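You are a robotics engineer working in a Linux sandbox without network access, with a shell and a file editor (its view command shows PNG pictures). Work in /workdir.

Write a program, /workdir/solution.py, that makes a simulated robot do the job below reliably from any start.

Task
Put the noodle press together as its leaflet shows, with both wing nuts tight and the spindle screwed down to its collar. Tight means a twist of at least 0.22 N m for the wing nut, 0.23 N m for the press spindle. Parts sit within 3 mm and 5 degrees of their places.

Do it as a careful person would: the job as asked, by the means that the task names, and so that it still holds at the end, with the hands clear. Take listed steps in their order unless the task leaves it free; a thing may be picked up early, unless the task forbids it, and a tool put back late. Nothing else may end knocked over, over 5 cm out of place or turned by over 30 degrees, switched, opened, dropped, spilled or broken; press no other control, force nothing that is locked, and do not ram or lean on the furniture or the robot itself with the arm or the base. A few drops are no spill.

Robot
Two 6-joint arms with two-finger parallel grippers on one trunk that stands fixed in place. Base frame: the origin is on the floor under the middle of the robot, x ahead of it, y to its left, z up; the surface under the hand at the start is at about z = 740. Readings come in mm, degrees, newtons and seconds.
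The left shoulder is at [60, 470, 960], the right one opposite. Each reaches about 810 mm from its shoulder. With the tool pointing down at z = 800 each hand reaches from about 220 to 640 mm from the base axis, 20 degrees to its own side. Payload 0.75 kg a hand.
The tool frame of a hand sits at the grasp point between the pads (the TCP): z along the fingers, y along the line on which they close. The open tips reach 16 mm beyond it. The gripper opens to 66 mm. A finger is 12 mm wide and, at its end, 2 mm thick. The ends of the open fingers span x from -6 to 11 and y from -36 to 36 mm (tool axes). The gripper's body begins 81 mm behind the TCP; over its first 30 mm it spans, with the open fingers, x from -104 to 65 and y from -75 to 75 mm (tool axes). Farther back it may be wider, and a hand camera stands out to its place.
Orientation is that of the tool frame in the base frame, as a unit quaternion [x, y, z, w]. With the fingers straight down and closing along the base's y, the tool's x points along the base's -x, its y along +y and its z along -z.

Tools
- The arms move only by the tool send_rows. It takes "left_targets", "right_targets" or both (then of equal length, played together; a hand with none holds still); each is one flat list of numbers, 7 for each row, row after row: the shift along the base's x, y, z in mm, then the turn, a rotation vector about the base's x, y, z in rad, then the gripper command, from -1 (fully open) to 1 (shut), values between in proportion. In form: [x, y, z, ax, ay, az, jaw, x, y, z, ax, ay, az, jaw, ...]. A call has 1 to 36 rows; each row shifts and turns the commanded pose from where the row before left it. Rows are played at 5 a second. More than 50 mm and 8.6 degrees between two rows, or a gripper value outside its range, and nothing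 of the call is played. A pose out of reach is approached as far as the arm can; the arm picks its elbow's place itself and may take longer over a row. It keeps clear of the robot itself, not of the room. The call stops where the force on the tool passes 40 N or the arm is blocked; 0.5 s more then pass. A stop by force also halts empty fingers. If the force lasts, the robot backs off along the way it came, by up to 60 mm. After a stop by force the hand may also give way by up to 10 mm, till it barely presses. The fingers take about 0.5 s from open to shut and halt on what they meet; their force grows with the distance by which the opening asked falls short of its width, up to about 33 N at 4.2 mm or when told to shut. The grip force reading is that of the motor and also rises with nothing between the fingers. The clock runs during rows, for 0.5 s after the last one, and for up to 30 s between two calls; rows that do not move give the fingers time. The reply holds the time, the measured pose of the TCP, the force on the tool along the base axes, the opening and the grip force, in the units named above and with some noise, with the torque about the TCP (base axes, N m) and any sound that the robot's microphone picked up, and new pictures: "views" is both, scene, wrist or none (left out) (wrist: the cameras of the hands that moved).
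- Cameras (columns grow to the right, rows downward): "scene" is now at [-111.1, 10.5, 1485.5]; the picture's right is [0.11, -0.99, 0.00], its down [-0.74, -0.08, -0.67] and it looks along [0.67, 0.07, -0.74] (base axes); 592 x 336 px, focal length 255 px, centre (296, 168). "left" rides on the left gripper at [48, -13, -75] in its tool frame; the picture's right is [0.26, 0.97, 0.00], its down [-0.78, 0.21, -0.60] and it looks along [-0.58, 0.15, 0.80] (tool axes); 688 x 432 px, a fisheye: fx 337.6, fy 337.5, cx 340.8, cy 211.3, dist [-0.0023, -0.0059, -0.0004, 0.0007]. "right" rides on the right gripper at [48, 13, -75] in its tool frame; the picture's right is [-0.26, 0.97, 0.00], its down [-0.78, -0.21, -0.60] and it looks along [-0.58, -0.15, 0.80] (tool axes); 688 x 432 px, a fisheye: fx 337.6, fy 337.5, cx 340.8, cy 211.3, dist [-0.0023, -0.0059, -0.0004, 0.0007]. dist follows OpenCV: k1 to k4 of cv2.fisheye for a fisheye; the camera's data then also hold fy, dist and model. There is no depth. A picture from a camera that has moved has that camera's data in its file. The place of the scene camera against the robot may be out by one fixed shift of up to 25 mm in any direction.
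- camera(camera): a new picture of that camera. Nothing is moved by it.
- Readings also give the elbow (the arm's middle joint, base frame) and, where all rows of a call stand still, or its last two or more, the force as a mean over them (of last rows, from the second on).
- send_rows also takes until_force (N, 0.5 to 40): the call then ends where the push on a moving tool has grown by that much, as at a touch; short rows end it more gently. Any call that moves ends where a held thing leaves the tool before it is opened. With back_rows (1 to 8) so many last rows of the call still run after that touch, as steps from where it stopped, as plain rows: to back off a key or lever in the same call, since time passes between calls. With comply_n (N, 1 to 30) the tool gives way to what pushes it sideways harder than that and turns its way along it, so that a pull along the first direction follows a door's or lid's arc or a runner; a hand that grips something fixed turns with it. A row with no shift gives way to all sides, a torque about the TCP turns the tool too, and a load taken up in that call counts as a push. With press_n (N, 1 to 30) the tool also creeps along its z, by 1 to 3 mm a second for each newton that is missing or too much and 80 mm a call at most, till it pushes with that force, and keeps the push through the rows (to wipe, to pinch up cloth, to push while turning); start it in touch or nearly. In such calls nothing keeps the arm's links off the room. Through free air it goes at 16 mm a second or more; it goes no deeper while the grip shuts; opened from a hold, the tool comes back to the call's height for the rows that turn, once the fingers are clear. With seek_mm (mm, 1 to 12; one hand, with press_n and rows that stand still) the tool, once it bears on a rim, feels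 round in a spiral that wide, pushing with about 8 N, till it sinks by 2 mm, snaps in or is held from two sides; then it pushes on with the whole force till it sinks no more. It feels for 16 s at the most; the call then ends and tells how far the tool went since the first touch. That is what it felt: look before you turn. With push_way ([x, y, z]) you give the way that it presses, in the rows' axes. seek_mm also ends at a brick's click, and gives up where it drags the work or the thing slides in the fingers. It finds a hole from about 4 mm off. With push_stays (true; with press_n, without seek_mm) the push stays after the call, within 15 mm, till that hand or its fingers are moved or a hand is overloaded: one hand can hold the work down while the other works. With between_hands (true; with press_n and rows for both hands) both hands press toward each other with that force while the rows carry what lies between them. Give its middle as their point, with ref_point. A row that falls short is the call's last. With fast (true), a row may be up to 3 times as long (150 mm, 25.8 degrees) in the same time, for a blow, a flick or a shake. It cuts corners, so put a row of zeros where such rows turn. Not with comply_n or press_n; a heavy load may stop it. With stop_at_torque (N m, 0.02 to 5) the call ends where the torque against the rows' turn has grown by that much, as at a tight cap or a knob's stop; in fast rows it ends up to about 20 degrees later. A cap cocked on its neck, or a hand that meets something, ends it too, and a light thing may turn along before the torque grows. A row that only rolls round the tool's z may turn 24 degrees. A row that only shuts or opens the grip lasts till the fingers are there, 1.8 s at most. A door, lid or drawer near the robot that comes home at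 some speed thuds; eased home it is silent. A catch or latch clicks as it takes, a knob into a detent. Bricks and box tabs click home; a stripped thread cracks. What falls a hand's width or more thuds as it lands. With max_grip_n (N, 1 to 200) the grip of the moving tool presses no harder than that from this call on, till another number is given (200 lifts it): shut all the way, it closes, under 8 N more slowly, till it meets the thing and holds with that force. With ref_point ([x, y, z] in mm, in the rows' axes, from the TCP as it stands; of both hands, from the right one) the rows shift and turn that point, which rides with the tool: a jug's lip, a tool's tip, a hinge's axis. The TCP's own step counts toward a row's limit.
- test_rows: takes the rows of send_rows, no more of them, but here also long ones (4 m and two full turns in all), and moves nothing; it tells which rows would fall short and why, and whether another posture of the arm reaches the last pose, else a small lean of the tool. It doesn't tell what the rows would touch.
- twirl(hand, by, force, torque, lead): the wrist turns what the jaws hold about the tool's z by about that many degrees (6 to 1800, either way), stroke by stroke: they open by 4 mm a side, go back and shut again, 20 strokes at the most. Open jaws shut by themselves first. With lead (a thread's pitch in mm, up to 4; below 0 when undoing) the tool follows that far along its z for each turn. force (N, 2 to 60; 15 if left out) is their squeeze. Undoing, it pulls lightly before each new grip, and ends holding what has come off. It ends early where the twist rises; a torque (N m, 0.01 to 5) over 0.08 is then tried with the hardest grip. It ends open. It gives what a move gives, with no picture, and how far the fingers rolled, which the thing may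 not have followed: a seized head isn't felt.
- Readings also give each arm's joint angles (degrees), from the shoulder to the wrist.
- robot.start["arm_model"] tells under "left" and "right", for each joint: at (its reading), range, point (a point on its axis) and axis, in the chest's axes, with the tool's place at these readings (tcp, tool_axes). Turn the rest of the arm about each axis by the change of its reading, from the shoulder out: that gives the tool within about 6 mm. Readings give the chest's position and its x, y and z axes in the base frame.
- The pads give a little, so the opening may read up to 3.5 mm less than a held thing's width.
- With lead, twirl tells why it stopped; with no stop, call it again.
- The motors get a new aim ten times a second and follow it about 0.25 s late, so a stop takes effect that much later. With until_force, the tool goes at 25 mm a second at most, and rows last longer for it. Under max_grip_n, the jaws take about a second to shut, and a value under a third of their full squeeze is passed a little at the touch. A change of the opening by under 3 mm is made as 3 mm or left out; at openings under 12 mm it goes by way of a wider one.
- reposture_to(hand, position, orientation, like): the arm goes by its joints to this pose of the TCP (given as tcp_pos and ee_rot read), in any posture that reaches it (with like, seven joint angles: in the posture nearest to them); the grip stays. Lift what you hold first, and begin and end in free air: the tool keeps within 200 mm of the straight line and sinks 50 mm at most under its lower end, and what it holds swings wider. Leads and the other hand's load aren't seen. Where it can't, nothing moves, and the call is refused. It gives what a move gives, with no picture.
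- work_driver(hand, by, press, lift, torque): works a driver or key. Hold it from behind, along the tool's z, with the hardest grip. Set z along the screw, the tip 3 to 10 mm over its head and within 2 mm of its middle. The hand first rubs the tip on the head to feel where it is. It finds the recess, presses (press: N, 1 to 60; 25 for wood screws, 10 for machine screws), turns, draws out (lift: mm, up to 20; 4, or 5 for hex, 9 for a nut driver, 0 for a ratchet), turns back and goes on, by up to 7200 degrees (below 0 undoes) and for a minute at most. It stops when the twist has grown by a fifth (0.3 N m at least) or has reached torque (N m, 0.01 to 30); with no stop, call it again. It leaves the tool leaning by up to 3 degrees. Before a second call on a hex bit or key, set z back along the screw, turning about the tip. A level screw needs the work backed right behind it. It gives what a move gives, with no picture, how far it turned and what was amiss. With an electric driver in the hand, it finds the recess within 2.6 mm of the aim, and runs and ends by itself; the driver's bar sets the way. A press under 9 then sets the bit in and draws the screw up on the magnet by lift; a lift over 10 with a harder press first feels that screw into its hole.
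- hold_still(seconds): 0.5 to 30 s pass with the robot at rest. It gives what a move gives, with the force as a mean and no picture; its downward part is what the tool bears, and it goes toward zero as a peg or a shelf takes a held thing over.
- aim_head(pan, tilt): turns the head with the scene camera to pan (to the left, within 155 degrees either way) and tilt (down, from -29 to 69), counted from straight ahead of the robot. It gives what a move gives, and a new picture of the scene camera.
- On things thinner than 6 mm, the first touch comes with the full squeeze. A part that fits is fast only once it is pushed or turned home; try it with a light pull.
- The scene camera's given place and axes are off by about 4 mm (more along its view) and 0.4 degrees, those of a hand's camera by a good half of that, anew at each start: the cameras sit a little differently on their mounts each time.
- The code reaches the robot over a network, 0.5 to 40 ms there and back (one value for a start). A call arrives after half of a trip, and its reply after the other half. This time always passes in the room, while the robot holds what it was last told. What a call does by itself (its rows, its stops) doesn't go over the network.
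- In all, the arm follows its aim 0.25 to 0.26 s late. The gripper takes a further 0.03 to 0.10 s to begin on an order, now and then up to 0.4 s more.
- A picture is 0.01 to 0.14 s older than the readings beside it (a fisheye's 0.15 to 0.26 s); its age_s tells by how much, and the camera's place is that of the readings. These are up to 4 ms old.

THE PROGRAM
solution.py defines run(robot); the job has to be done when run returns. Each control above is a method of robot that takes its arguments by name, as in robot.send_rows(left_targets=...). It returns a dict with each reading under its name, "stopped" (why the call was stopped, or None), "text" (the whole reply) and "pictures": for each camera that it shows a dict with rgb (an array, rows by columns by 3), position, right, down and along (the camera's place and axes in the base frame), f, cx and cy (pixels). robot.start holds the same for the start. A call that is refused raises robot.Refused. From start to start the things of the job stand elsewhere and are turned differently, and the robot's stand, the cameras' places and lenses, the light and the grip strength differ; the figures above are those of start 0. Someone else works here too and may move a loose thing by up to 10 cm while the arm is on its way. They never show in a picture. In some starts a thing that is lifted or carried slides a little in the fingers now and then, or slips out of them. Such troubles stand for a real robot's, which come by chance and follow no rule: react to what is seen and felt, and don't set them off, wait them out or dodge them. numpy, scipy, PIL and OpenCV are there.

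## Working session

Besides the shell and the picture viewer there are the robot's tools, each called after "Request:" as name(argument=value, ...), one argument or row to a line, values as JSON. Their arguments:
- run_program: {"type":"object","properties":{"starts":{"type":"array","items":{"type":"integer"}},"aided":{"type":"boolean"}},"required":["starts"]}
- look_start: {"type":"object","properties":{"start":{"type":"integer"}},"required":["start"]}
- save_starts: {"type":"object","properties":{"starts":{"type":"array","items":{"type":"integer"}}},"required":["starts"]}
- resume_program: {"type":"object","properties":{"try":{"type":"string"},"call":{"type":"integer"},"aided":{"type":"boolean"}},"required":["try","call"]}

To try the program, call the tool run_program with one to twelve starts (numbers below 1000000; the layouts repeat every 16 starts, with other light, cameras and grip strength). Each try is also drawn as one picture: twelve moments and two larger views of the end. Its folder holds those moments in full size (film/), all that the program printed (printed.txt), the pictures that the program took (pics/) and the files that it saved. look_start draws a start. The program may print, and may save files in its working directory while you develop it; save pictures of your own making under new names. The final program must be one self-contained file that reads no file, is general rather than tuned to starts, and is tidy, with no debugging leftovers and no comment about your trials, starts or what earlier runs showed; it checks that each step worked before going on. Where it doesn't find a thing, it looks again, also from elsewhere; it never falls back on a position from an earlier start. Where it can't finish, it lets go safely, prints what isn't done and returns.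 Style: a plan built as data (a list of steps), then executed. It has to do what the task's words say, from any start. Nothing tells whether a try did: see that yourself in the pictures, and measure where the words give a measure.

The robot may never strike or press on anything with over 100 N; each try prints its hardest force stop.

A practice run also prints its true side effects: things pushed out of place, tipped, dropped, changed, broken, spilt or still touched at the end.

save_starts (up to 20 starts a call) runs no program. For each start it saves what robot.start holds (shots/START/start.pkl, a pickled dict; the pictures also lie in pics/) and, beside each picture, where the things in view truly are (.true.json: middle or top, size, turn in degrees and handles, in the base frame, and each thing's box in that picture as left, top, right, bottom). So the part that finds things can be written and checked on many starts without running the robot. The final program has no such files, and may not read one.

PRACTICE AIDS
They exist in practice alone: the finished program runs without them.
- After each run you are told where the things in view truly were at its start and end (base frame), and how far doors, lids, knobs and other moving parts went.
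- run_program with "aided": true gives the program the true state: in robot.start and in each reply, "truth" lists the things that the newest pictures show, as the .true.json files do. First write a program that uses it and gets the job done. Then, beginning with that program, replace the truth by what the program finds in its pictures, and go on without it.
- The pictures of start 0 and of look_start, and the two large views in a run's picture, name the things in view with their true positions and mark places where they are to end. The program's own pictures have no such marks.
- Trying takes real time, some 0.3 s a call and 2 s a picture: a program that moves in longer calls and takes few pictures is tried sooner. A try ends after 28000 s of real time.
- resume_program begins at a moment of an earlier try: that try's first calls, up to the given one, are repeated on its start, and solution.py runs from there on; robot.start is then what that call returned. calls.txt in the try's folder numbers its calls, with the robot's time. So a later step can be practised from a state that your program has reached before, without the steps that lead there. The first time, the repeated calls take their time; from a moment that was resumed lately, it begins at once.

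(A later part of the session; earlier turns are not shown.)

View /workdir/pics/a.png

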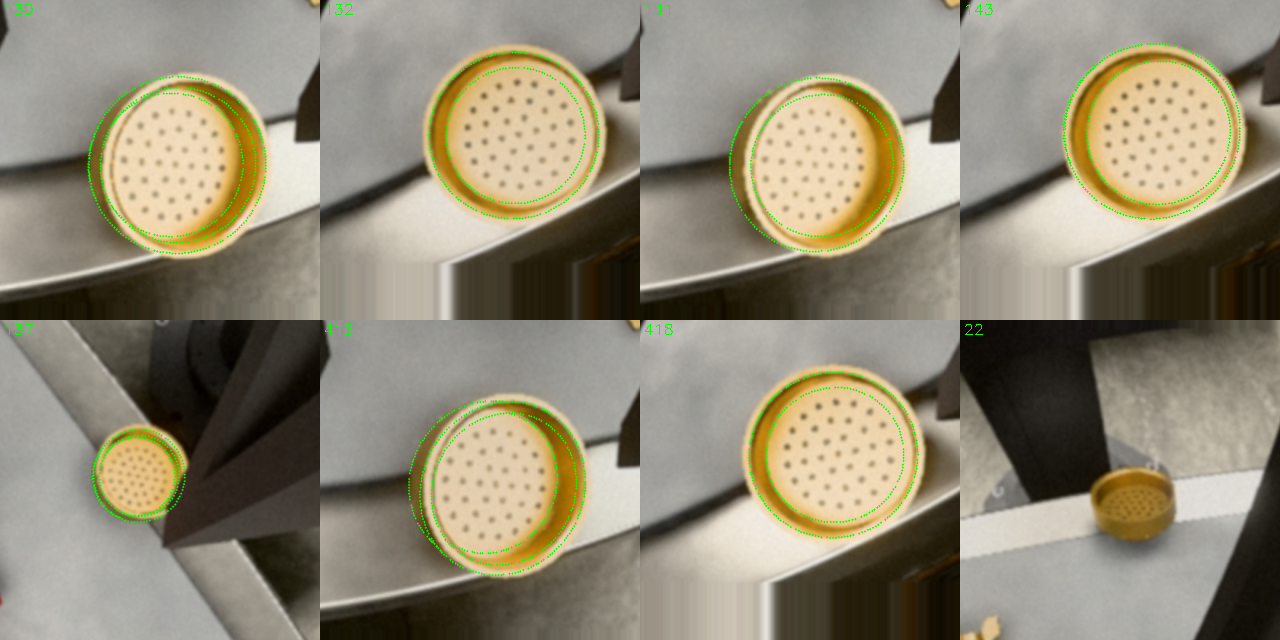

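```bash
cd /workdir && cmp solution.py old/solution_final2.py && wc -l solution.py src/* && cat src/k_look.py
```

```text
  2744 solution.py
    96 src/a_geometry.py
   184 src/b_shapes.py
    96 src/c_kit.py
   313 src/d_vision.py
    74 src/e_arm.py
   107 src/f_belief.py
   122 src/g_room.py
   380 src/h_rig.py
   275 src/i_grasps.py
    52 src/j_layout.py
   109 src/j_search.py
   235 src/k_look.py
   450 src/k_move.py
   179 src/l_wrench.py
    72 src/m_plan.py
  5488 total


# ------------------------------------------------------- looking with a hand
def rest_posture(hand):
    return np.radians([-10 if hand == "left" else 10, -25, 115, 0, 80, 0])


def park(rig, hand):
    if np.linalg.norm((rig.arms[hand].q - rest_posture(hand)) * LEVERS) > 60:
        rig.travel(hand, rest_posture(hand))


def call_nearer_hand(rig, point):
    """The hand that is nearer to a point; the other one gets out of the way."""
    hand = min(HANDS, key=lambda hand: np.linalg.norm(point - shoulder(hand)))
    park(rig, other(hand))
    return hand


def go(rig, hand, tool, onward=(), speed=40.0):
    """Takes a hand to a pose. First the other arm makes way, if it is near that pose or the onward ones."""
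    postures = rig.belief.joints(hand, np.array([rig.reachable(hand, tool), *onward]))
    if rig.clearance(hand, bodies=rig.arm_bodies(other(hand)))(postures).min() < ROOMY:
        park(rig, other(hand))
    try:
        rig.travel(hand, postures[0], speed)
    except Blocked:
        park(rig, other(hand))
        rig.travel(hand, postures[0], speed)


def vantage(rig, hand, point, elevation, distance, across=None, but=(), reach=15, avoid=()):
    """A posture in which a hand's camera has a free view of all within reach of a point, and of as much of the base as it can.

    If it can be, the view is across a given direction. The hand keeps clear of the bodies to avoid.
    """
    arm = rig.arms[hand]
    grid = np.meshgrid(np.arange(0, 360, 20), np.minimum(elevation + np.array([-10, 0, 12, 25]), 88),
                       distance * np.array([1, 1.25, 1.6, 2.1]), [18, 36, 54], np.arange(0, 360, 30))
    azimuth, up, far, aim, roll = (g.ravel() for g in grid)
    R = Rotation.from_euler("ZYZ", np.c_[azimuth, -90 - up, roll], degrees=True).as_matrix()
    eyes = point - far[:, None] * R[:, :, 2]
    tools = np.tile(np.eye(4), (len(R), 1, 1))
    tools[:, :3, :3] = R @ turns(1, np.radians(aim))
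    tools[:, :3, 3] = eyes - tools[:, :3, :3] @ arm.mounts[0][:3, 3]
    q = rig.belief.joints(hand, tools)
    cost = strain(q) + 2 * np.log(far / distance) + ((up - elevation) / 25) ** 2 + np.linalg.norm((q - arm.q) * LEVERS, axis=1) / 1500
    if across is not None:
        cost += 2.5 * (unit(R[:, :2, 2]) @ unit(across[:2])) ** 2
    order = np.argsort(cost)[:min(2000, np.isfinite(cost).sum())]
    order = order[rig.clearance(hand, FULL_OPENING, rig.obstacles(hand) + list(avoid))(q[order]) > ROOMY - 1]
    if not len(order):
        raise Setback("there is no place to look from")
    for shape, T in rig.arm_bodies(other(hand)) + rig.keep_out + rig.bodies(["base", "board", *but]):
        for offset in 8 * spins(4)[:, :3, 0]:
            depth = shape.cast(apply(inv(T), point + offset), unit(eyes[order] - point) @ T[:3, :3], 2.0)[0]
            cost[order] += 0.6 * (depth < far[order])
    ring = spins(8)[:, :3, 0]
    around = point + np.vstack([reach * ring, 0.5 * reach * ring[::2], 15 * Z, -15 * Z])
    marks = apply(rig.where("base"), [(x, y, 18) for x in (-60, 60) for y in (-105, 0, 105)] + [(0, y, z) for y in (-ROD, ROD) for z in (70, 200)])
    shown = arm.sees(np.einsum("nkj,nji->nki", np.vstack([around, marks]) - tools[order, None, :3, 3], tools[order, :3, :3]))
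    cost[order] -= 0.25 * shown[:, :len(around)].sum(1) + 0.12 * shown[:, len(around):].sum(1)
    return q[order[cost[order].argmin()]]


def look_from(rig, hand, posture, *names):
    rig.arms[hand].opening = FULL_OPENING
    rig.travel(hand, posture)
    return rig.look(hand, *names)


def views_of(rig, name, point, elevation, distance, avoid=()):
    """Views of a place where a part may be, each from across the one before."""
    hand, across = call_nearer_hand(rig, point), None
    while True:
        view = look_from(rig, hand, vantage(rig, hand, point, elevation, distance, across, [name], shape_of(name).radius, avoid), "board")
        across = point - view.pose[:3, 3]
        yield view


def overlook(rig, points):
    """Views from high over some points, and the scene camera's."""
    views = []
    for point in points:
        hand = call_nearer_hand(rig, point)
        views.append(look_from(rig, hand, vantage(rig, hand, point, 78, 320, reach=140), "board"))
    park(rig, hand)
    return views + [rig.look("scene", "board")]


# -------------------------------------------------------- finding the parts
def look_at_base(rig, hand):
    """Corrects the belief about an arm and the base by each other."""
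    point = apply(rig.where("base"), 40 * Z)
    park(rig, other(hand))
    for elevation in (60, 40, 80):
        view = look_from(rig, hand, vantage(rig, hand, point, elevation, 330, reach=120), "board")
        if view.found["base"]:
            return view
    raise Setback("the %s hand doesn't see the base" % hand)


def find_press(rig):
    """Finds the base, which stands in the middle of the board, and calibrates all cameras on it."""
    rig.keep_out = [(block((180, -600, 640), (1200, 600, BOARD_TOP + 205)), np.eye(4))]
    for hand in HANDS:
        park(rig, hand)
    ahead = BOARD_TOP, lambda p: np.where(np.all(np.abs(p[:, :2] - (480, 0)) < (270, 450), 1), BOARD_TOP, np.nan)
    for pan in (0, 25, -25):
        view = rig.picture("scene", rig.call("aim_head", pan=pan, tilt=48))
        fits = hunt([view], "base", [ahead], [])
        if fits and fits[0].share > 0.42:
            break
    else:
        raise Setback("the base of the press doesn't show")
    middle = pose((*fits[0].pose[:2, 3], BOARD_TOP), rot(Z, wrap(yaw_of(fits[0].pose[:3, 0]), 180)))
    rig.belief.put("board", None, middle, spread_of((25, 25, 0), (0, 0, 1.5)))
    rig.belief.put("base", "board", np.eye(4), spread_of((1, 1, 0), (0, 0, 0.2)))
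    rig.see(view, "base")
    rig.keep_out = keep_out_zones(rig)
    for hand in HANDS:
        rig.gauge(look_at_base(rig, hand))
    rig.belief.fix("board")
    rig.keep_out = keep_out_zones(rig)


def lay(rig, name, T):
    """A loose thing was seen at T."""
    rig.belief.put(name, None, grounded(shape_of(name), T, rig.keep_out[:1] + rig.bodies([name])), spread_of((1, 1, 0.5), (0.5, 0.5, 1)))
    rig.keep_out = keep_out_zones(rig)


def can_rest(rig, name, T):
    """Whether a thing at T would lie on the bench or on what stands there: neither sunk in nor afloat."""
    shape, bench = shape_of(name), floors_of(rig, name)[0][1]
    gap = gaps_to(rig.keep_out[:1] + rig.bodies([name]), apply(T, shape.inner)).min()
    return abs(gap) < 8 and np.isfinite(bench(apply(T, [shape.centre]))[0])


def examine(rig, name, T):
    """Looks closely, from two sides, for a part at or near a pose. True if it lies there; the belief then has it."""
    shape = shape_of(name)
    point = apply(T, shape.centre)
    near = Shape().drum(130, TABLE_TOP, point[2] + min(shape.radius, 45), BLACK, point[:2]), np.eye(4)  # it may have been moved
    views = list(islice(views_of(rig, name, point, 60, 120 + 1.4 * shape.radius, [near]), 2))
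    others, loose = rig.bodies([name, "board"]), spread_of(3, min(8, 250 / shape.radius))
    fits = [fit_near(views, shape, T, loose, others)]
    if fits[0].share < 0.55 or name not in rig.belief.anchors:
        fits += hunt(views, name, floors_of(rig, name, point), others, askew=1)
    fits = [fit for fit in fits if is_sure(name, fit) and can_rest(rig, name, fit.pose)]
    if fits:
        lay(rig, name, max(fits, key=merit).pose)
        if name == "piston":
            tell_ends_apart(rig, views)
    return bool(fits)


def tell_ends_apart(rig, views):
    """Finds out which end of the piston has the seat. If it lies, a hand looks at both."""
    flips, axis = (np.eye(4), about(29 * Z, OVER)), rig.where("piston")[:3, 2]
    for side in (1, -1) if abs(axis[2]) < 0.5 else ():
        point = rig.middle("piston") + 42 * side * axis
        hand = call_nearer_hand(rig, point)
        views.append(look_from(rig, hand, vantage(rig, hand, point, 35, 130, np.cross(axis, Z)), "board"))
        rig.belief.loosen("piston", "pose", spread_of(2, 2))
        rig.see(views[-1], "piston")
    lay(rig, "piston", max((rig.where("piston") @ flip for flip in flips), key=lambda T: seat_mark(views, T)))


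def is_sure(name, fit):
    """Whether a fit is the part itself. The more telling its colour, the fewer of its edges have to show."""
    shape = shape_of(name)
    telling = shape.colour not in (GREY, WHITE)
    gaps = [body.distance(apply(inv(T) @ fit.pose, shape.corners)).min() for body, T in fit.others if body.colour == shape.colour]
    if kind_of(name) == "nut" and min(gaps, default=np.inf) < 3 and (fit.support < 100 or min(gaps) < -5):
        return False  # a corner of something else that is yellow
    if any(body is shape and np.linalg.norm(apply(T - fit.pose, shape.centre)) < 12 for body, T in fit.others):
        return False  # its twin
    return fit.support > 20 and fit.share > (0.27 if telling else 0.38) and fit.fill() > max(0.45, 1.65 - 2.5 * fit.share - 0.3 * telling)


def searches(rig, name, views):
    """Lists of fits for a missing part: round where it was last seen, all over the bench, and last of all propped up on something."""
    near = rig.last_seen.get(name)
    if near is not None:
        close = overlook(rig, [np.r_[near[:2], BOARD_TOP] + side * Y for side in (50, -50)])
        yield hunt(close, name, floors_of(rig, name), rig.bodies(["board"]), 0.5)
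    for taken, points in zip((views, None), OVERLOOKS):
        yield hunt(taken or overlook(rig, apply(rig.where("board"), points)), name, floors_of(rig, name), rig.bodies(["board"]), 0.5)
    if near is not None and kind_of(name) in HANDLING:
        yield hunt(close, name, floors_of(rig, name, near, 150), rig.bodies(["board"]), 1, propped_lies(name))


def locate(rig, name, views=None):
    """Finds a loose part: where it was, or else at the likeliest places of each search."""
    if name in rig.belief.anchors:
        if examine(rig, name, rig.where(name)):
            return
        rig.lose(name)
    tried = []
    for fits in searches(rig, name, views):
        most = len(tried) + 2
        for fit in sorted(fits, key=lambda fit: not is_sure(name, fit)):
            point = apply(fit.pose, shape_of(name).centre)
            if len(tried) < most and all(np.linalg.norm(point - place) > 30 or merit(fit) > worth + 15 for place, worth in tried):
                tried.append((point, merit(fit)))
                if examine(rig, name, fit.pose):
                    return
    raise Setback("the %s is nowhere to be seen" % name)


def survey(rig):
    """Finds all parts: at a glance, or else by a search."""
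    views = overlook(rig, apply(rig.where("board"), OVERLOOKS[0]))

    def spotted(name):
        rig.belief.anchors.pop(name, None)
        fits = hunt(views, name, floors_of(rig, name), rig.bodies(["board"]), askew=0.3)
        if fits and is_sure(name, fits[0]):
            lay(rig, name, fits[0].pose)
        return name in rig.belief.anchors

    if "stand" not in rig.belief.anchors:
        if not spotted("rack"):
            locate(rig, "rack", views)
        stand = rig.where("rack")
        del rig.belief.anchors["rack"]
        lay(rig, "stand", stand)
        for name, place in ON_STAND.items():
            rig.belief.put(name, None, stand @ pose(place, rot(Z, 90)), spread_of((2, 2, 0.5), (0.5, 0.5, 5)))
    for name in [name for name in ("bar", "cradle", "die", "barrel", "piston", "nut left", "nut right") if not spotted(name)]:
        locate(rig, name, views)
    nuts = sorted((rig.where(name) for name in ("nut left", "nut right")), key=lambda T: -T[1, 3])
    for name, T in zip(("nut left", "nut right"), nuts):
        rig.belief.put(name, None, T, spread_of(1, 1))
```

```bash
cd /workdir && cat src/m_plan.py && cat mk.sh
```

```text
# -------------------------------------------------------------------- the job
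PLAN = [
    ("find the press", find_press),
    ("find the parts", survey),
    ("fetch parts that will be hard to reach", fetch_early),
    ("slide the cradle plate down the rods", fit, "cradle"),
    ("set the die in the cradle, cup up", fit, "die"),
    ("stand the barrel in the die", fit, "barrel"),
    ("drop the piston into the barrel, seat up", fit, "piston"),
    ("see that the barrel stands in the middle", centre_stack),
    ("put the first sleeve on its rod", fit, "sleeve left"),
    ("put the second sleeve on its rod", fit, "sleeve right"),
    ("lay the cross bar on the sleeves", fit, "bar"),
    ("screw the first wing nut tight", screw, "nut left"),
    ("screw the second wing nut tight", screw, "nut right"),
    ("screw the spindle down to its collar", screw, "spindle"),
]
TRIES = 8
PATIENCE = 3 * 3600  # s on the robot's clock, after which a step gets only two tries


def stand_clear(rig):
    """Puts down what the hands hold, and parks them."""
    for hand, arm in rig.arms.items():
        if rig.clearance(hand)(arm.q[None])[0] < 5:
            if not arm.held and arm.opening < 1:
                rig.fingers(hand, 25)
            rise_by(rig, hand, 40)
    for hand, arm in rig.arms.items():
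        if arm.held:
            park(rig, other(hand))
            put_away(rig, hand)
    with suppress(Blocked):  # then the other arm has to leave first
        park(rig, HANDS[1])
    for hand in HANDS:
        park(rig, hand)


def recover(rig):
    """Starts afresh after a setback, with empty hands and a new look at the press."""
    stand_clear(rig)
    if "base" in rig.belief.anchors:
        rig.jolted(6)
        look_at_base(rig, call_nearer_hand(rig, rig.middle("base")))


def perform(rig, task, action, *arguments):
    """True if a step was done, at the first try or at a later one."""
    for attempt in range(TRIES):
        try:
            if attempt:
                recover(rig)
            action(rig, *arguments)
            return True
        except (Setback, rig.robot.Refused) as setback:
            print("Setback at '%s': %s." % (task, setback))
            if attempt and rig.reply["clock"] > PATIENCE:
                break
    return False


def run(robot):
    rig = Rig(robot)
    to_do = list(PLAN)
    while to_do and perform(rig, *to_do[0]):
        print("Done: %s." % to_do.pop(0)[0])
    for task, *_ in to_do:
        print("NOT done: %s." % task)
    if not perform(rig, "stand clear", stand_clear):
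        print("NOT done: stand clear.")
#!/bin/sh
# mk.sh [exp file]: build solution.py from src (+ harness + experiment)
cd /workdir; if [ -n "$1" ]; then cat src/*.py exp/harness.py exp/$1.py > solution.py; else cat src/*.py > solution.py; fi; python3 -m py_compile solution.py && rm -rf __pycache__
```

```bash
cd /workdir && cat src/d_vision.py && cat t41.py
```

```text
# -------------------------------------------------------------------- vision
def ramp(x, low, high):
    return np.clip((x - low) / (high - low), 0, 1)


def sample(image, uv):
    """The image's values at an array of (column, row) places."""
    flat = np.ascontiguousarray(uv.reshape(-1, uv.shape[-2], 2), np.float32)
    values = cv2.remap(image, flat, None, cv2.INTER_LINEAR, borderMode=cv2.BORDER_REPLICATE)
    return values.reshape(uv.shape[:-1] + image.shape[2:])


def edge_field(rgb):
    """Edge strength (0 to 1) times the cosine and sine of twice the edge's angle."""
    gx, gy = (cv2.Sobel(rgb, cv2.CV_32F, *order, scale=1 / 8) for order in ((1, 0), (0, 1)))
    xx, yy, xy = (gx * gx).mean(2), (gy * gy).mean(2), (gx * gy).mean(2)
    field = cv2.GaussianBlur(np.dstack([xx - yy, 2 * xy]), (0, 0), 0.8)
    return field / (cv2.GaussianBlur(xx + yy, (0, 0), 0.8)[..., None] + 25)


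class View:
    """A picture, its lens, and the pose of its camera."""

    def __init__(self, picture):
        self.rgb = cv2.GaussianBlur(np.asarray(picture["rgb"], np.float32), (0, 0), 0.6)
        self.size = np.array(self.rgb.shape[1::-1])
        self.focal = np.array([picture["f"], picture.get("fy", picture["f"])], float)
        self.middle = np.array([picture["cx"], picture["cy"]], float)
        self.dist = picture["dist"] if picture.get("model") == "fisheye" else None
        axes = np.array([picture["right"], picture["down"], picture["along"]]).T
        self.pose = pose(picture["position"], Rotation.from_matrix(axes).as_matrix())
        self.blockers = []  # (shape, pose, margin) of robot parts in the picture
        self._cache = {}

    def _bend(self, theta):
        t = theta * theta
        return 1 + t * (self.dist[0] + t * (self.dist[1] + t * (self.dist[2] + t * self.dist[3])))

    def project(self, points):
        p = (points - self.pose[:3, 3]) @ self.pose[:3, :3]
        if self.dist is None:
            return p[..., :2] / np.maximum(p[..., 2:], 1e-3) * self.focal + self.middle
        r = np.hypot(p[..., 0], p[..., 1]) + 1e-9
        theta = np.arctan2(r, p[..., 2])
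        return p[..., :2] * (theta * self._bend(np.minimum(theta, 1.4)) / r)[..., None] * self.focal + self.middle

    def rays(self, uv):
        xy = (uv - self.middle) / self.focal
        if self.dist is None:
            return unit(np.c_[xy, np.ones(len(xy))]) @ self.pose[:3, :3].T
        theta = bent = np.linalg.norm(xy, axis=1)
        for _ in range(3):
            theta = bent / self._bend(theta)
        return np.c_[unit(xy) * np.sin(theta)[:, None], np.cos(theta)] @ self.pose[:3, :3].T

    def inside(self, uv, border=4):
        ok = np.all((uv > border) & (uv < self.size - 1 - border), -1)
        return ok if self.dist is None else ok & (np.linalg.norm(uv - self.middle, axis=-1) < 1.02 * self.focal[0] - border)

    def likeness(self):
        """For each pixel and each colour of the kit, how well they agree (0 to 1)."""
        if "likeness" not in self._cache:
            coarse = self.rgb[::4, ::4].reshape(-1, 3)
            level = coarse.mean(1)
            plain = coarse[(level > 60) & (level < 225) & (np.ptp(coarse, axis=1) < 0.4 * level)]
            cast = np.median(plain / plain.mean(1, keepdims=True), 0) if len(plain) > 200 else np.ones(3)
            bright = max(np.percentile(level, 60), 120)
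            r, g, b = cv2.split(cv2.GaussianBlur(self.rgb, (0, 0), 0.7) / cast.astype(np.float32))
            level = np.maximum(r, g) + 20
            red = ramp((r - np.maximum(g, b)) / level, 0.15, 0.3) * ramp((g - b) / (np.abs(r - b) + 1), 0.45, 0.3)
            yellow = ramp((np.minimum(r, g) - b) / level, 0.12, 0.25) * (1 - red)
            grey = 1 - np.maximum(red, yellow)
            black = ramp(np.maximum(r, g) / bright, 0.92, 0.55)
            white = grey * ramp(np.minimum(r, b), 70, 150)
            self._cache["likeness"] = np.dstack([np.ones_like(r), grey, red, yellow, black, white]).astype(np.float32)
        return self._cache["likeness"]

    def patches(self, colour, blur):
        """How much of a colour there is round each pixel."""
        if (colour, blur) not in self._cache:
            self._cache[colour, blur] = cv2.GaussianBlur(self.likeness()[..., colour], (0, 0), blur)
        return self._cache[colour, blur]

    def fields(self, blur):
        """Blurred maps for the coarse search: edge direction, and the slopes of redness and yellowness."""
        if blur not in self._cache:
            if "edges" not in self._cache:
                self._cache["edges"] = edge_field(self.rgb)
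            edges = cv2.GaussianBlur(self._cache["edges"], (0, 0), blur) * np.float32(0.7 * np.hypot(blur, 1.5))
            edges /= np.maximum(np.linalg.norm(edges, axis=2, keepdims=True), 1)
            maps = [edges]
            for colour in (RED, YELLOW):
                soft = cv2.GaussianBlur(self.likeness()[..., colour], (0, 0), blur) * np.float32(2.5 * blur / 8)
                maps.append(np.dstack([cv2.Sobel(soft, cv2.CV_32F, 1, 0), cv2.Sobel(soft, cv2.CV_32F, 0, 1)]))
            self._cache[blur] = maps
        return self._cache[blur]

    def cast(self, bodies, rays):
        """Distance to, and colour of, the first of the (shape, pose) bodies along each ray."""
        depth, colour = np.full(len(rays), np.inf), np.zeros(len(rays), int)
        for shape, T, *margin in bodies:
            t, c = shape.cast(apply(inv(T), self.pose[:3, 3]), rays @ T[:3, :3], *margin)
            colour, depth = np.where(t < depth, c, colour), np.minimum(t, depth)
        return depth, colour


class Edges:
    """The edges of some bodies that a view should show."""

    def __init__(self, view, bodies, others=(), step=3.0):
        self.view = view
        eye = view.pose[:3, 3]
        rows = []
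        for shape, T in bodies:
            s = shape.edges_from(apply(inv(T), eye))
            rows.append(np.c_[apply(T, s[:, :3]), s[:, 3:6] @ T[:3, :3].T, s[:, [6, 14]]])
        s = np.vstack(rows)
        uv = view.project(s[:, :3])
        along = (view.project(s[:, :3] + 0.1 * s[:, 3:6]) - uv) * 10
        pixels = np.minimum(np.linalg.norm(along, axis=1) * s[:, 6], step) * view.inside(uv)
        keep = np.flatnonzero(np.diff(np.floor(np.cumsum(pixels) / step + 1e-6), prepend=0) > 0)
        s, uv, normal = s[keep], uv[keep], unit(along[keep])[:, ::-1] * (1, -1)
        solid = [*bodies, *others]
        depth = np.linalg.norm(s[:, :3] - eye, axis=1)
        seen = view.cast(solid + view.blockers, unit(s[:, :3] - eye))[0] > depth - 0.3
        s, self.uv, self.normal = s[seen], uv[seen], normal[seen]
        self.points, self.weight = s[:, :3], s[:, 7]
        beside = np.vstack([self.uv - 2 * self.normal, self.uv + 2 * self.normal])
        self.sides = view.cast(solid, view.rays(beside))[1].reshape(2, -1)

    def __len__(self):
        return len(self.points)

    def motion(self, frame):
        """Pixels that each sample moves for a small twist of the bodies in that frame (n x 2 x 6)."""
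        axes = frame[:3, :3].T
        moves = [np.broadcast_to(a, self.points.shape) for a in axes]
        moves += [np.cross(a, self.points - frame[:3, 3]) for a in axes]
        steps = np.array([0.01] * 3 + [1e-4] * 3)[:, None, None]
        return ((self.view.project(self.points + np.array(moves) * steps) - self.uv) / steps).transpose(1, 2, 0)

    def coarse_scores(self, shifts, blur):
        """How well the edges match for each of many sets of pixel shifts (m x n x 2)."""
        edges, *slopes = self.view.fields(blur)
        uv = self.uv + shifts
        nx, ny = self.normal.T
        score = np.sum(sample(edges, uv) * np.c_[nx * nx - ny * ny, 2 * nx * ny].astype(np.float32), 2) @ self.weight
        for colour, slope in zip((RED, YELLOW), slopes):
            rise = (self.sides[1] == colour) * 1.0 - (self.sides[0] == colour)
            k = np.flatnonzero(rise)
            if len(k):
                score += 1.5 * np.sum(sample(slope, uv[:, k]) * self.normal[k], 2) @ (rise * self.weight)[k]
        return score

    def match(self, reach):
        """For each sample, the offset along its normal to the likeliest edge, and that edge's quality (0 to 1)."""
        n = int(np.ceil(reach)) + 3
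        offsets = np.arange(-n, n + 1)
        line = self.uv[:, None] + offsets[None, :, None] * self.normal[:, None]
        sideways = self.normal[:, None, ::-1] * (1.5, -1.5)
        left, middle, right = (sample(self.view.rgb, line + k * sideways) for k in (-1, 0, 1))
        colours = (left + middle + right) / 3
        across = np.sqrt(np.mean(np.gradient(colours, axis=1) ** 2, 2))
        along = np.sqrt(np.mean((right - left) ** 2, 2)) / 3
        quality = across ** 2 / (across ** 2 + 12 + 3 * along ** 2)
        rows, columns = np.arange(len(self))[:, None], np.arange(len(offsets))
        pixel = np.clip(np.rint(line), 0, self.view.size - 1).astype(int)
        likeness = self.view.likeness()[pixel[..., 1], pixel[..., 0]]
        for side, shift in ((0, -2), (1, 2)):
            there, mine, other = np.clip(columns + shift, 0, 2 * n), self.sides[side][:, None], self.sides[1 - side][:, None]
            agrees = likeness[rows, there, mine]
            outline = (mine != other) & ((other == RED) | (other == YELLOW))
            quality *= (0.25 + 0.75 * agrees) * (1 - 0.6 * outline * likeness[rows, there, other])
        peak = np.zeros(across.shape, bool)
        peak[:, 1:-1] = (across[:, 1:-1] >= across[:, :-2]) & (across[:, 1:-1] > across[:, 2:])
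        best = np.argmax(quality * peak * across ** 0.15 * np.exp(-0.5 * (offsets / reach) ** 2), 1).clip(1, 2 * n - 1)
        rows = rows[:, 0]
        a, b, c = across[rows, best - 1], across[rows, best], across[rows, best + 1]
        offset = offsets[best] + np.clip(0.5 * (a - c) / np.minimum(a - 2 * b + c, -1e-6), -0.5, 0.5)
        return offset, (quality * peak)[rows, best]


class Fit:
    """Bodies, moved together so that their edges lie on those of one or more views.

    The motion is twist(spread @ z) in the given frame, with z standard normal beforehand.
    """
    PIXEL_NOISE = 1.5  # well over a sample's own scatter: neighbours share their errors

    def __init__(self, views, bodies, frame, spread, others=(), z=None):
        self.views, self.bodies, self.frame, self.spread, self.others = views, bodies, frame, spread, others
        self.z = np.zeros(spread.shape[1]) if z is None else z
        self.information = np.zeros((len(self.z),) * 2)
        self.support = self.expected = 0.0

    @property
    def motion(self):
        return self.frame @ twist(self.spread @ self.z) @ inv(self.frame)

    @property
    def pose(self):
        return self.motion @ self.bodies[0][1]

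    @property
    def share(self):
        """The share of the expected edges that were found."""
        return self.support / (self.expected + 5)

    def fill(self):
        """How much of the first body is in sight and has its colour, in the view that shows it best."""
        shape, shares = self.bodies[0][0], []
        points = apply(self.pose, np.random.default_rng(0).uniform(shape.corners.min(0), shape.corners.max(0), (400, 3)))
        for view in self.views:
            uv, rays = view.project(points), unit(points - view.pose[:3, 3])
            depth, colour = view.cast([(shape, self.pose)], rays)
            shown = view.inside(uv) & (depth < view.cast([*self.others, *view.blockers], rays)[0])
            column, row = np.rint(uv[shown]).astype(int).T
            shares.append(view.likeness()[row, column, colour[shown]].sum() / (np.isfinite(depth).sum() + 1))
        return max(shares)

    def edges(self, step=3.0):
        motion = self.motion
        bodies = [(shape, motion @ T) for shape, T in self.bodies]
        found = [Edges(view, bodies, self.others, step) for view in self.views]
        frame = pose(apply(motion, self.frame[:3, 3]), self.frame[:3, :3])
        return [(e, e.motion(frame) @ self.spread) for e in found if len(e)]

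    def refine(self, reaches=(4, 2.5, 1.5)):
        for reach in reaches:
            found = self.edges()
            if not found:
                break
            slope = np.vstack([np.einsum("nk,nkj->nj", e.normal, J) for e, J in found])
            offset, quality = np.hstack([e.match(reach) for e, _ in found])
            weight = np.hstack([e.weight for e, _ in found])
            change = np.zeros(len(self.z))
            for scale in reach * np.array([1, 0.7, 0.5, 0.4, 0.4]):
                miss = offset - slope @ change
                w = weight * quality / (1 + (miss / scale) ** 2) ** 2 / self.PIXEL_NOISE ** 2
                self.information = slope.T @ (w[:, None] * slope)
                change = np.linalg.solve(self.information + np.eye(len(change)), slope.T @ (w * offset) - self.z)
            self.z = self.z + change
            good = quality * np.exp(-0.5 * (offset - slope @ change) ** 2)
            self.support, self.expected = good @ weight, weight.sum()
        return self

    def search(self, tries=3):
        """Looks over the whole spread, coarse to fine, and refines the best few places."""
        found = self.edges()
        if not found:
            return self
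        count = sum(len(e) for e, _ in found)
        found = self.edges(3.0 * max(1, count / 220)) or found
        slope = np.vstack([np.einsum("nk,nkj->nj", e.normal, J) for e, J in found])
        metric = slope.T @ slope / len(slope)
        pixels = np.sqrt(np.trace(metric))
        if pixels < 2:
            return self.refine()
        blurs = [b for b in (8, 4, 2) if b <= max(2, pixels / 2.5)]
        random = np.random.default_rng(0)

        def scores(dz, blur):
            total = sum(e.coarse_scores(np.tensordot(dz, J, (1, 2)), blur) for e, J in found)
            return total / len(slope) - 0.004 * np.sum((self.z + dz) ** 2, 1)

        def distinct(dz, score, apart, most):
            chosen = []
            for _ in range(most):
                chosen.append(dz[np.argmax(score)])
                gap = dz - chosen[-1]
                score = np.where(np.sum(gap @ metric * gap, 1) < apart ** 2, -np.inf, score)
                if not np.isfinite(score.max()):
                    break
            return chosen

        dz = 1.3 * random.standard_normal((2000, len(self.z)))
        dz[0] = 0
        seeds = distinct(dz, scores(dz, blurs[0]), 1.2 * blurs[0], tries + 3)
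        for blur in blurs:
            local = np.linalg.cholesky(np.linalg.inv(np.eye(len(self.z)) + 2 * metric / blur ** 2))
            best = []
            for seed in seeds:
                for width in (1.2, 0.6):
                    dz = seed + width * random.standard_normal((120, len(self.z))) @ local.T
                    score = scores(dz, blur)
                    seed = dz[np.argsort(score)[-8:]].mean(0)
                best.append((seed, score.max()))
            seeds = distinct(np.array([b[0] for b in best]), np.array([b[1] for b in best]), blur, len(best))
        fits = [type(self)(self.views, self.bodies, self.frame, self.spread, self.others, self.z + seed).refine()
                for seed in seeds[:tries]]
        return max(fits, key=lambda f: f.support - 0.3 * f.expected - 0.5 * f.z @ f.z)

    def covariance(self):
        """Of the twist in the frame."""
        return self.spread @ np.linalg.inv(self.information + np.eye(len(self.z))) @ self.spread.T


class LoadFit(Fit):
    """A fit of a held part. Edges that fall together share their weight: else the part would be drawn to lie edge-on."""

    def edges(self, step=3.0):
        found = super().edges(step)
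        for e, _ in found:
            e.weight = e.weight / np.maximum(1 - cdist(e.uv, e.uv) / step, 0).sum(1)
        return found


def spread_of(mm, degrees):
    """A spread with these standard deviations along and about the three axes."""
    sizes = np.r_[np.broadcast_to(mm, 3), np.radians(np.broadcast_to(degrees, 3))]
    return np.diag(sizes)[:, sizes > 0]
import sys,json,glob
exec(open('/workdir/dshots.py').read())
def V(run,n):
    f=glob.glob('/workdir/runs/%s/pics/%03d_*.png'%(run,int(n)))[0]; v=View(dict(json.load(open(f[:-3]+'json')),rgb=cv2.imread(f)[...,::-1])); v.owner=f[:-4].split('_')[-1]; v.n=n; v.blockers=[]; return v
if __name__=='__main__':
  ims=[]
  for n in (130,132,141,143,137,416,418,22):
    v=V('061_start1054',n); p=np.array([326,77,760.])
    floor=(752,lambda q:np.where(np.linalg.norm((q-p)[:,:2],axis=1)<70,746.,np.nan))
    fits=hunt([v],'die',[floor],[],1)
    if fits:
        f=fits[0]; print(n,'share %.2f sup %.0f fill %.2f'%(f.share,f.support,f.fill()),is_sure('die',f),apply(f.pose,KIT['die'].centre),'tilt %.0f'%angle_between(f.pose[:3,2],Z))
    ims.append(crop(v,p,110,320,[(KIT['die'],fits[0].pose)] if fits else ()))
  sheet(ims,4)
```

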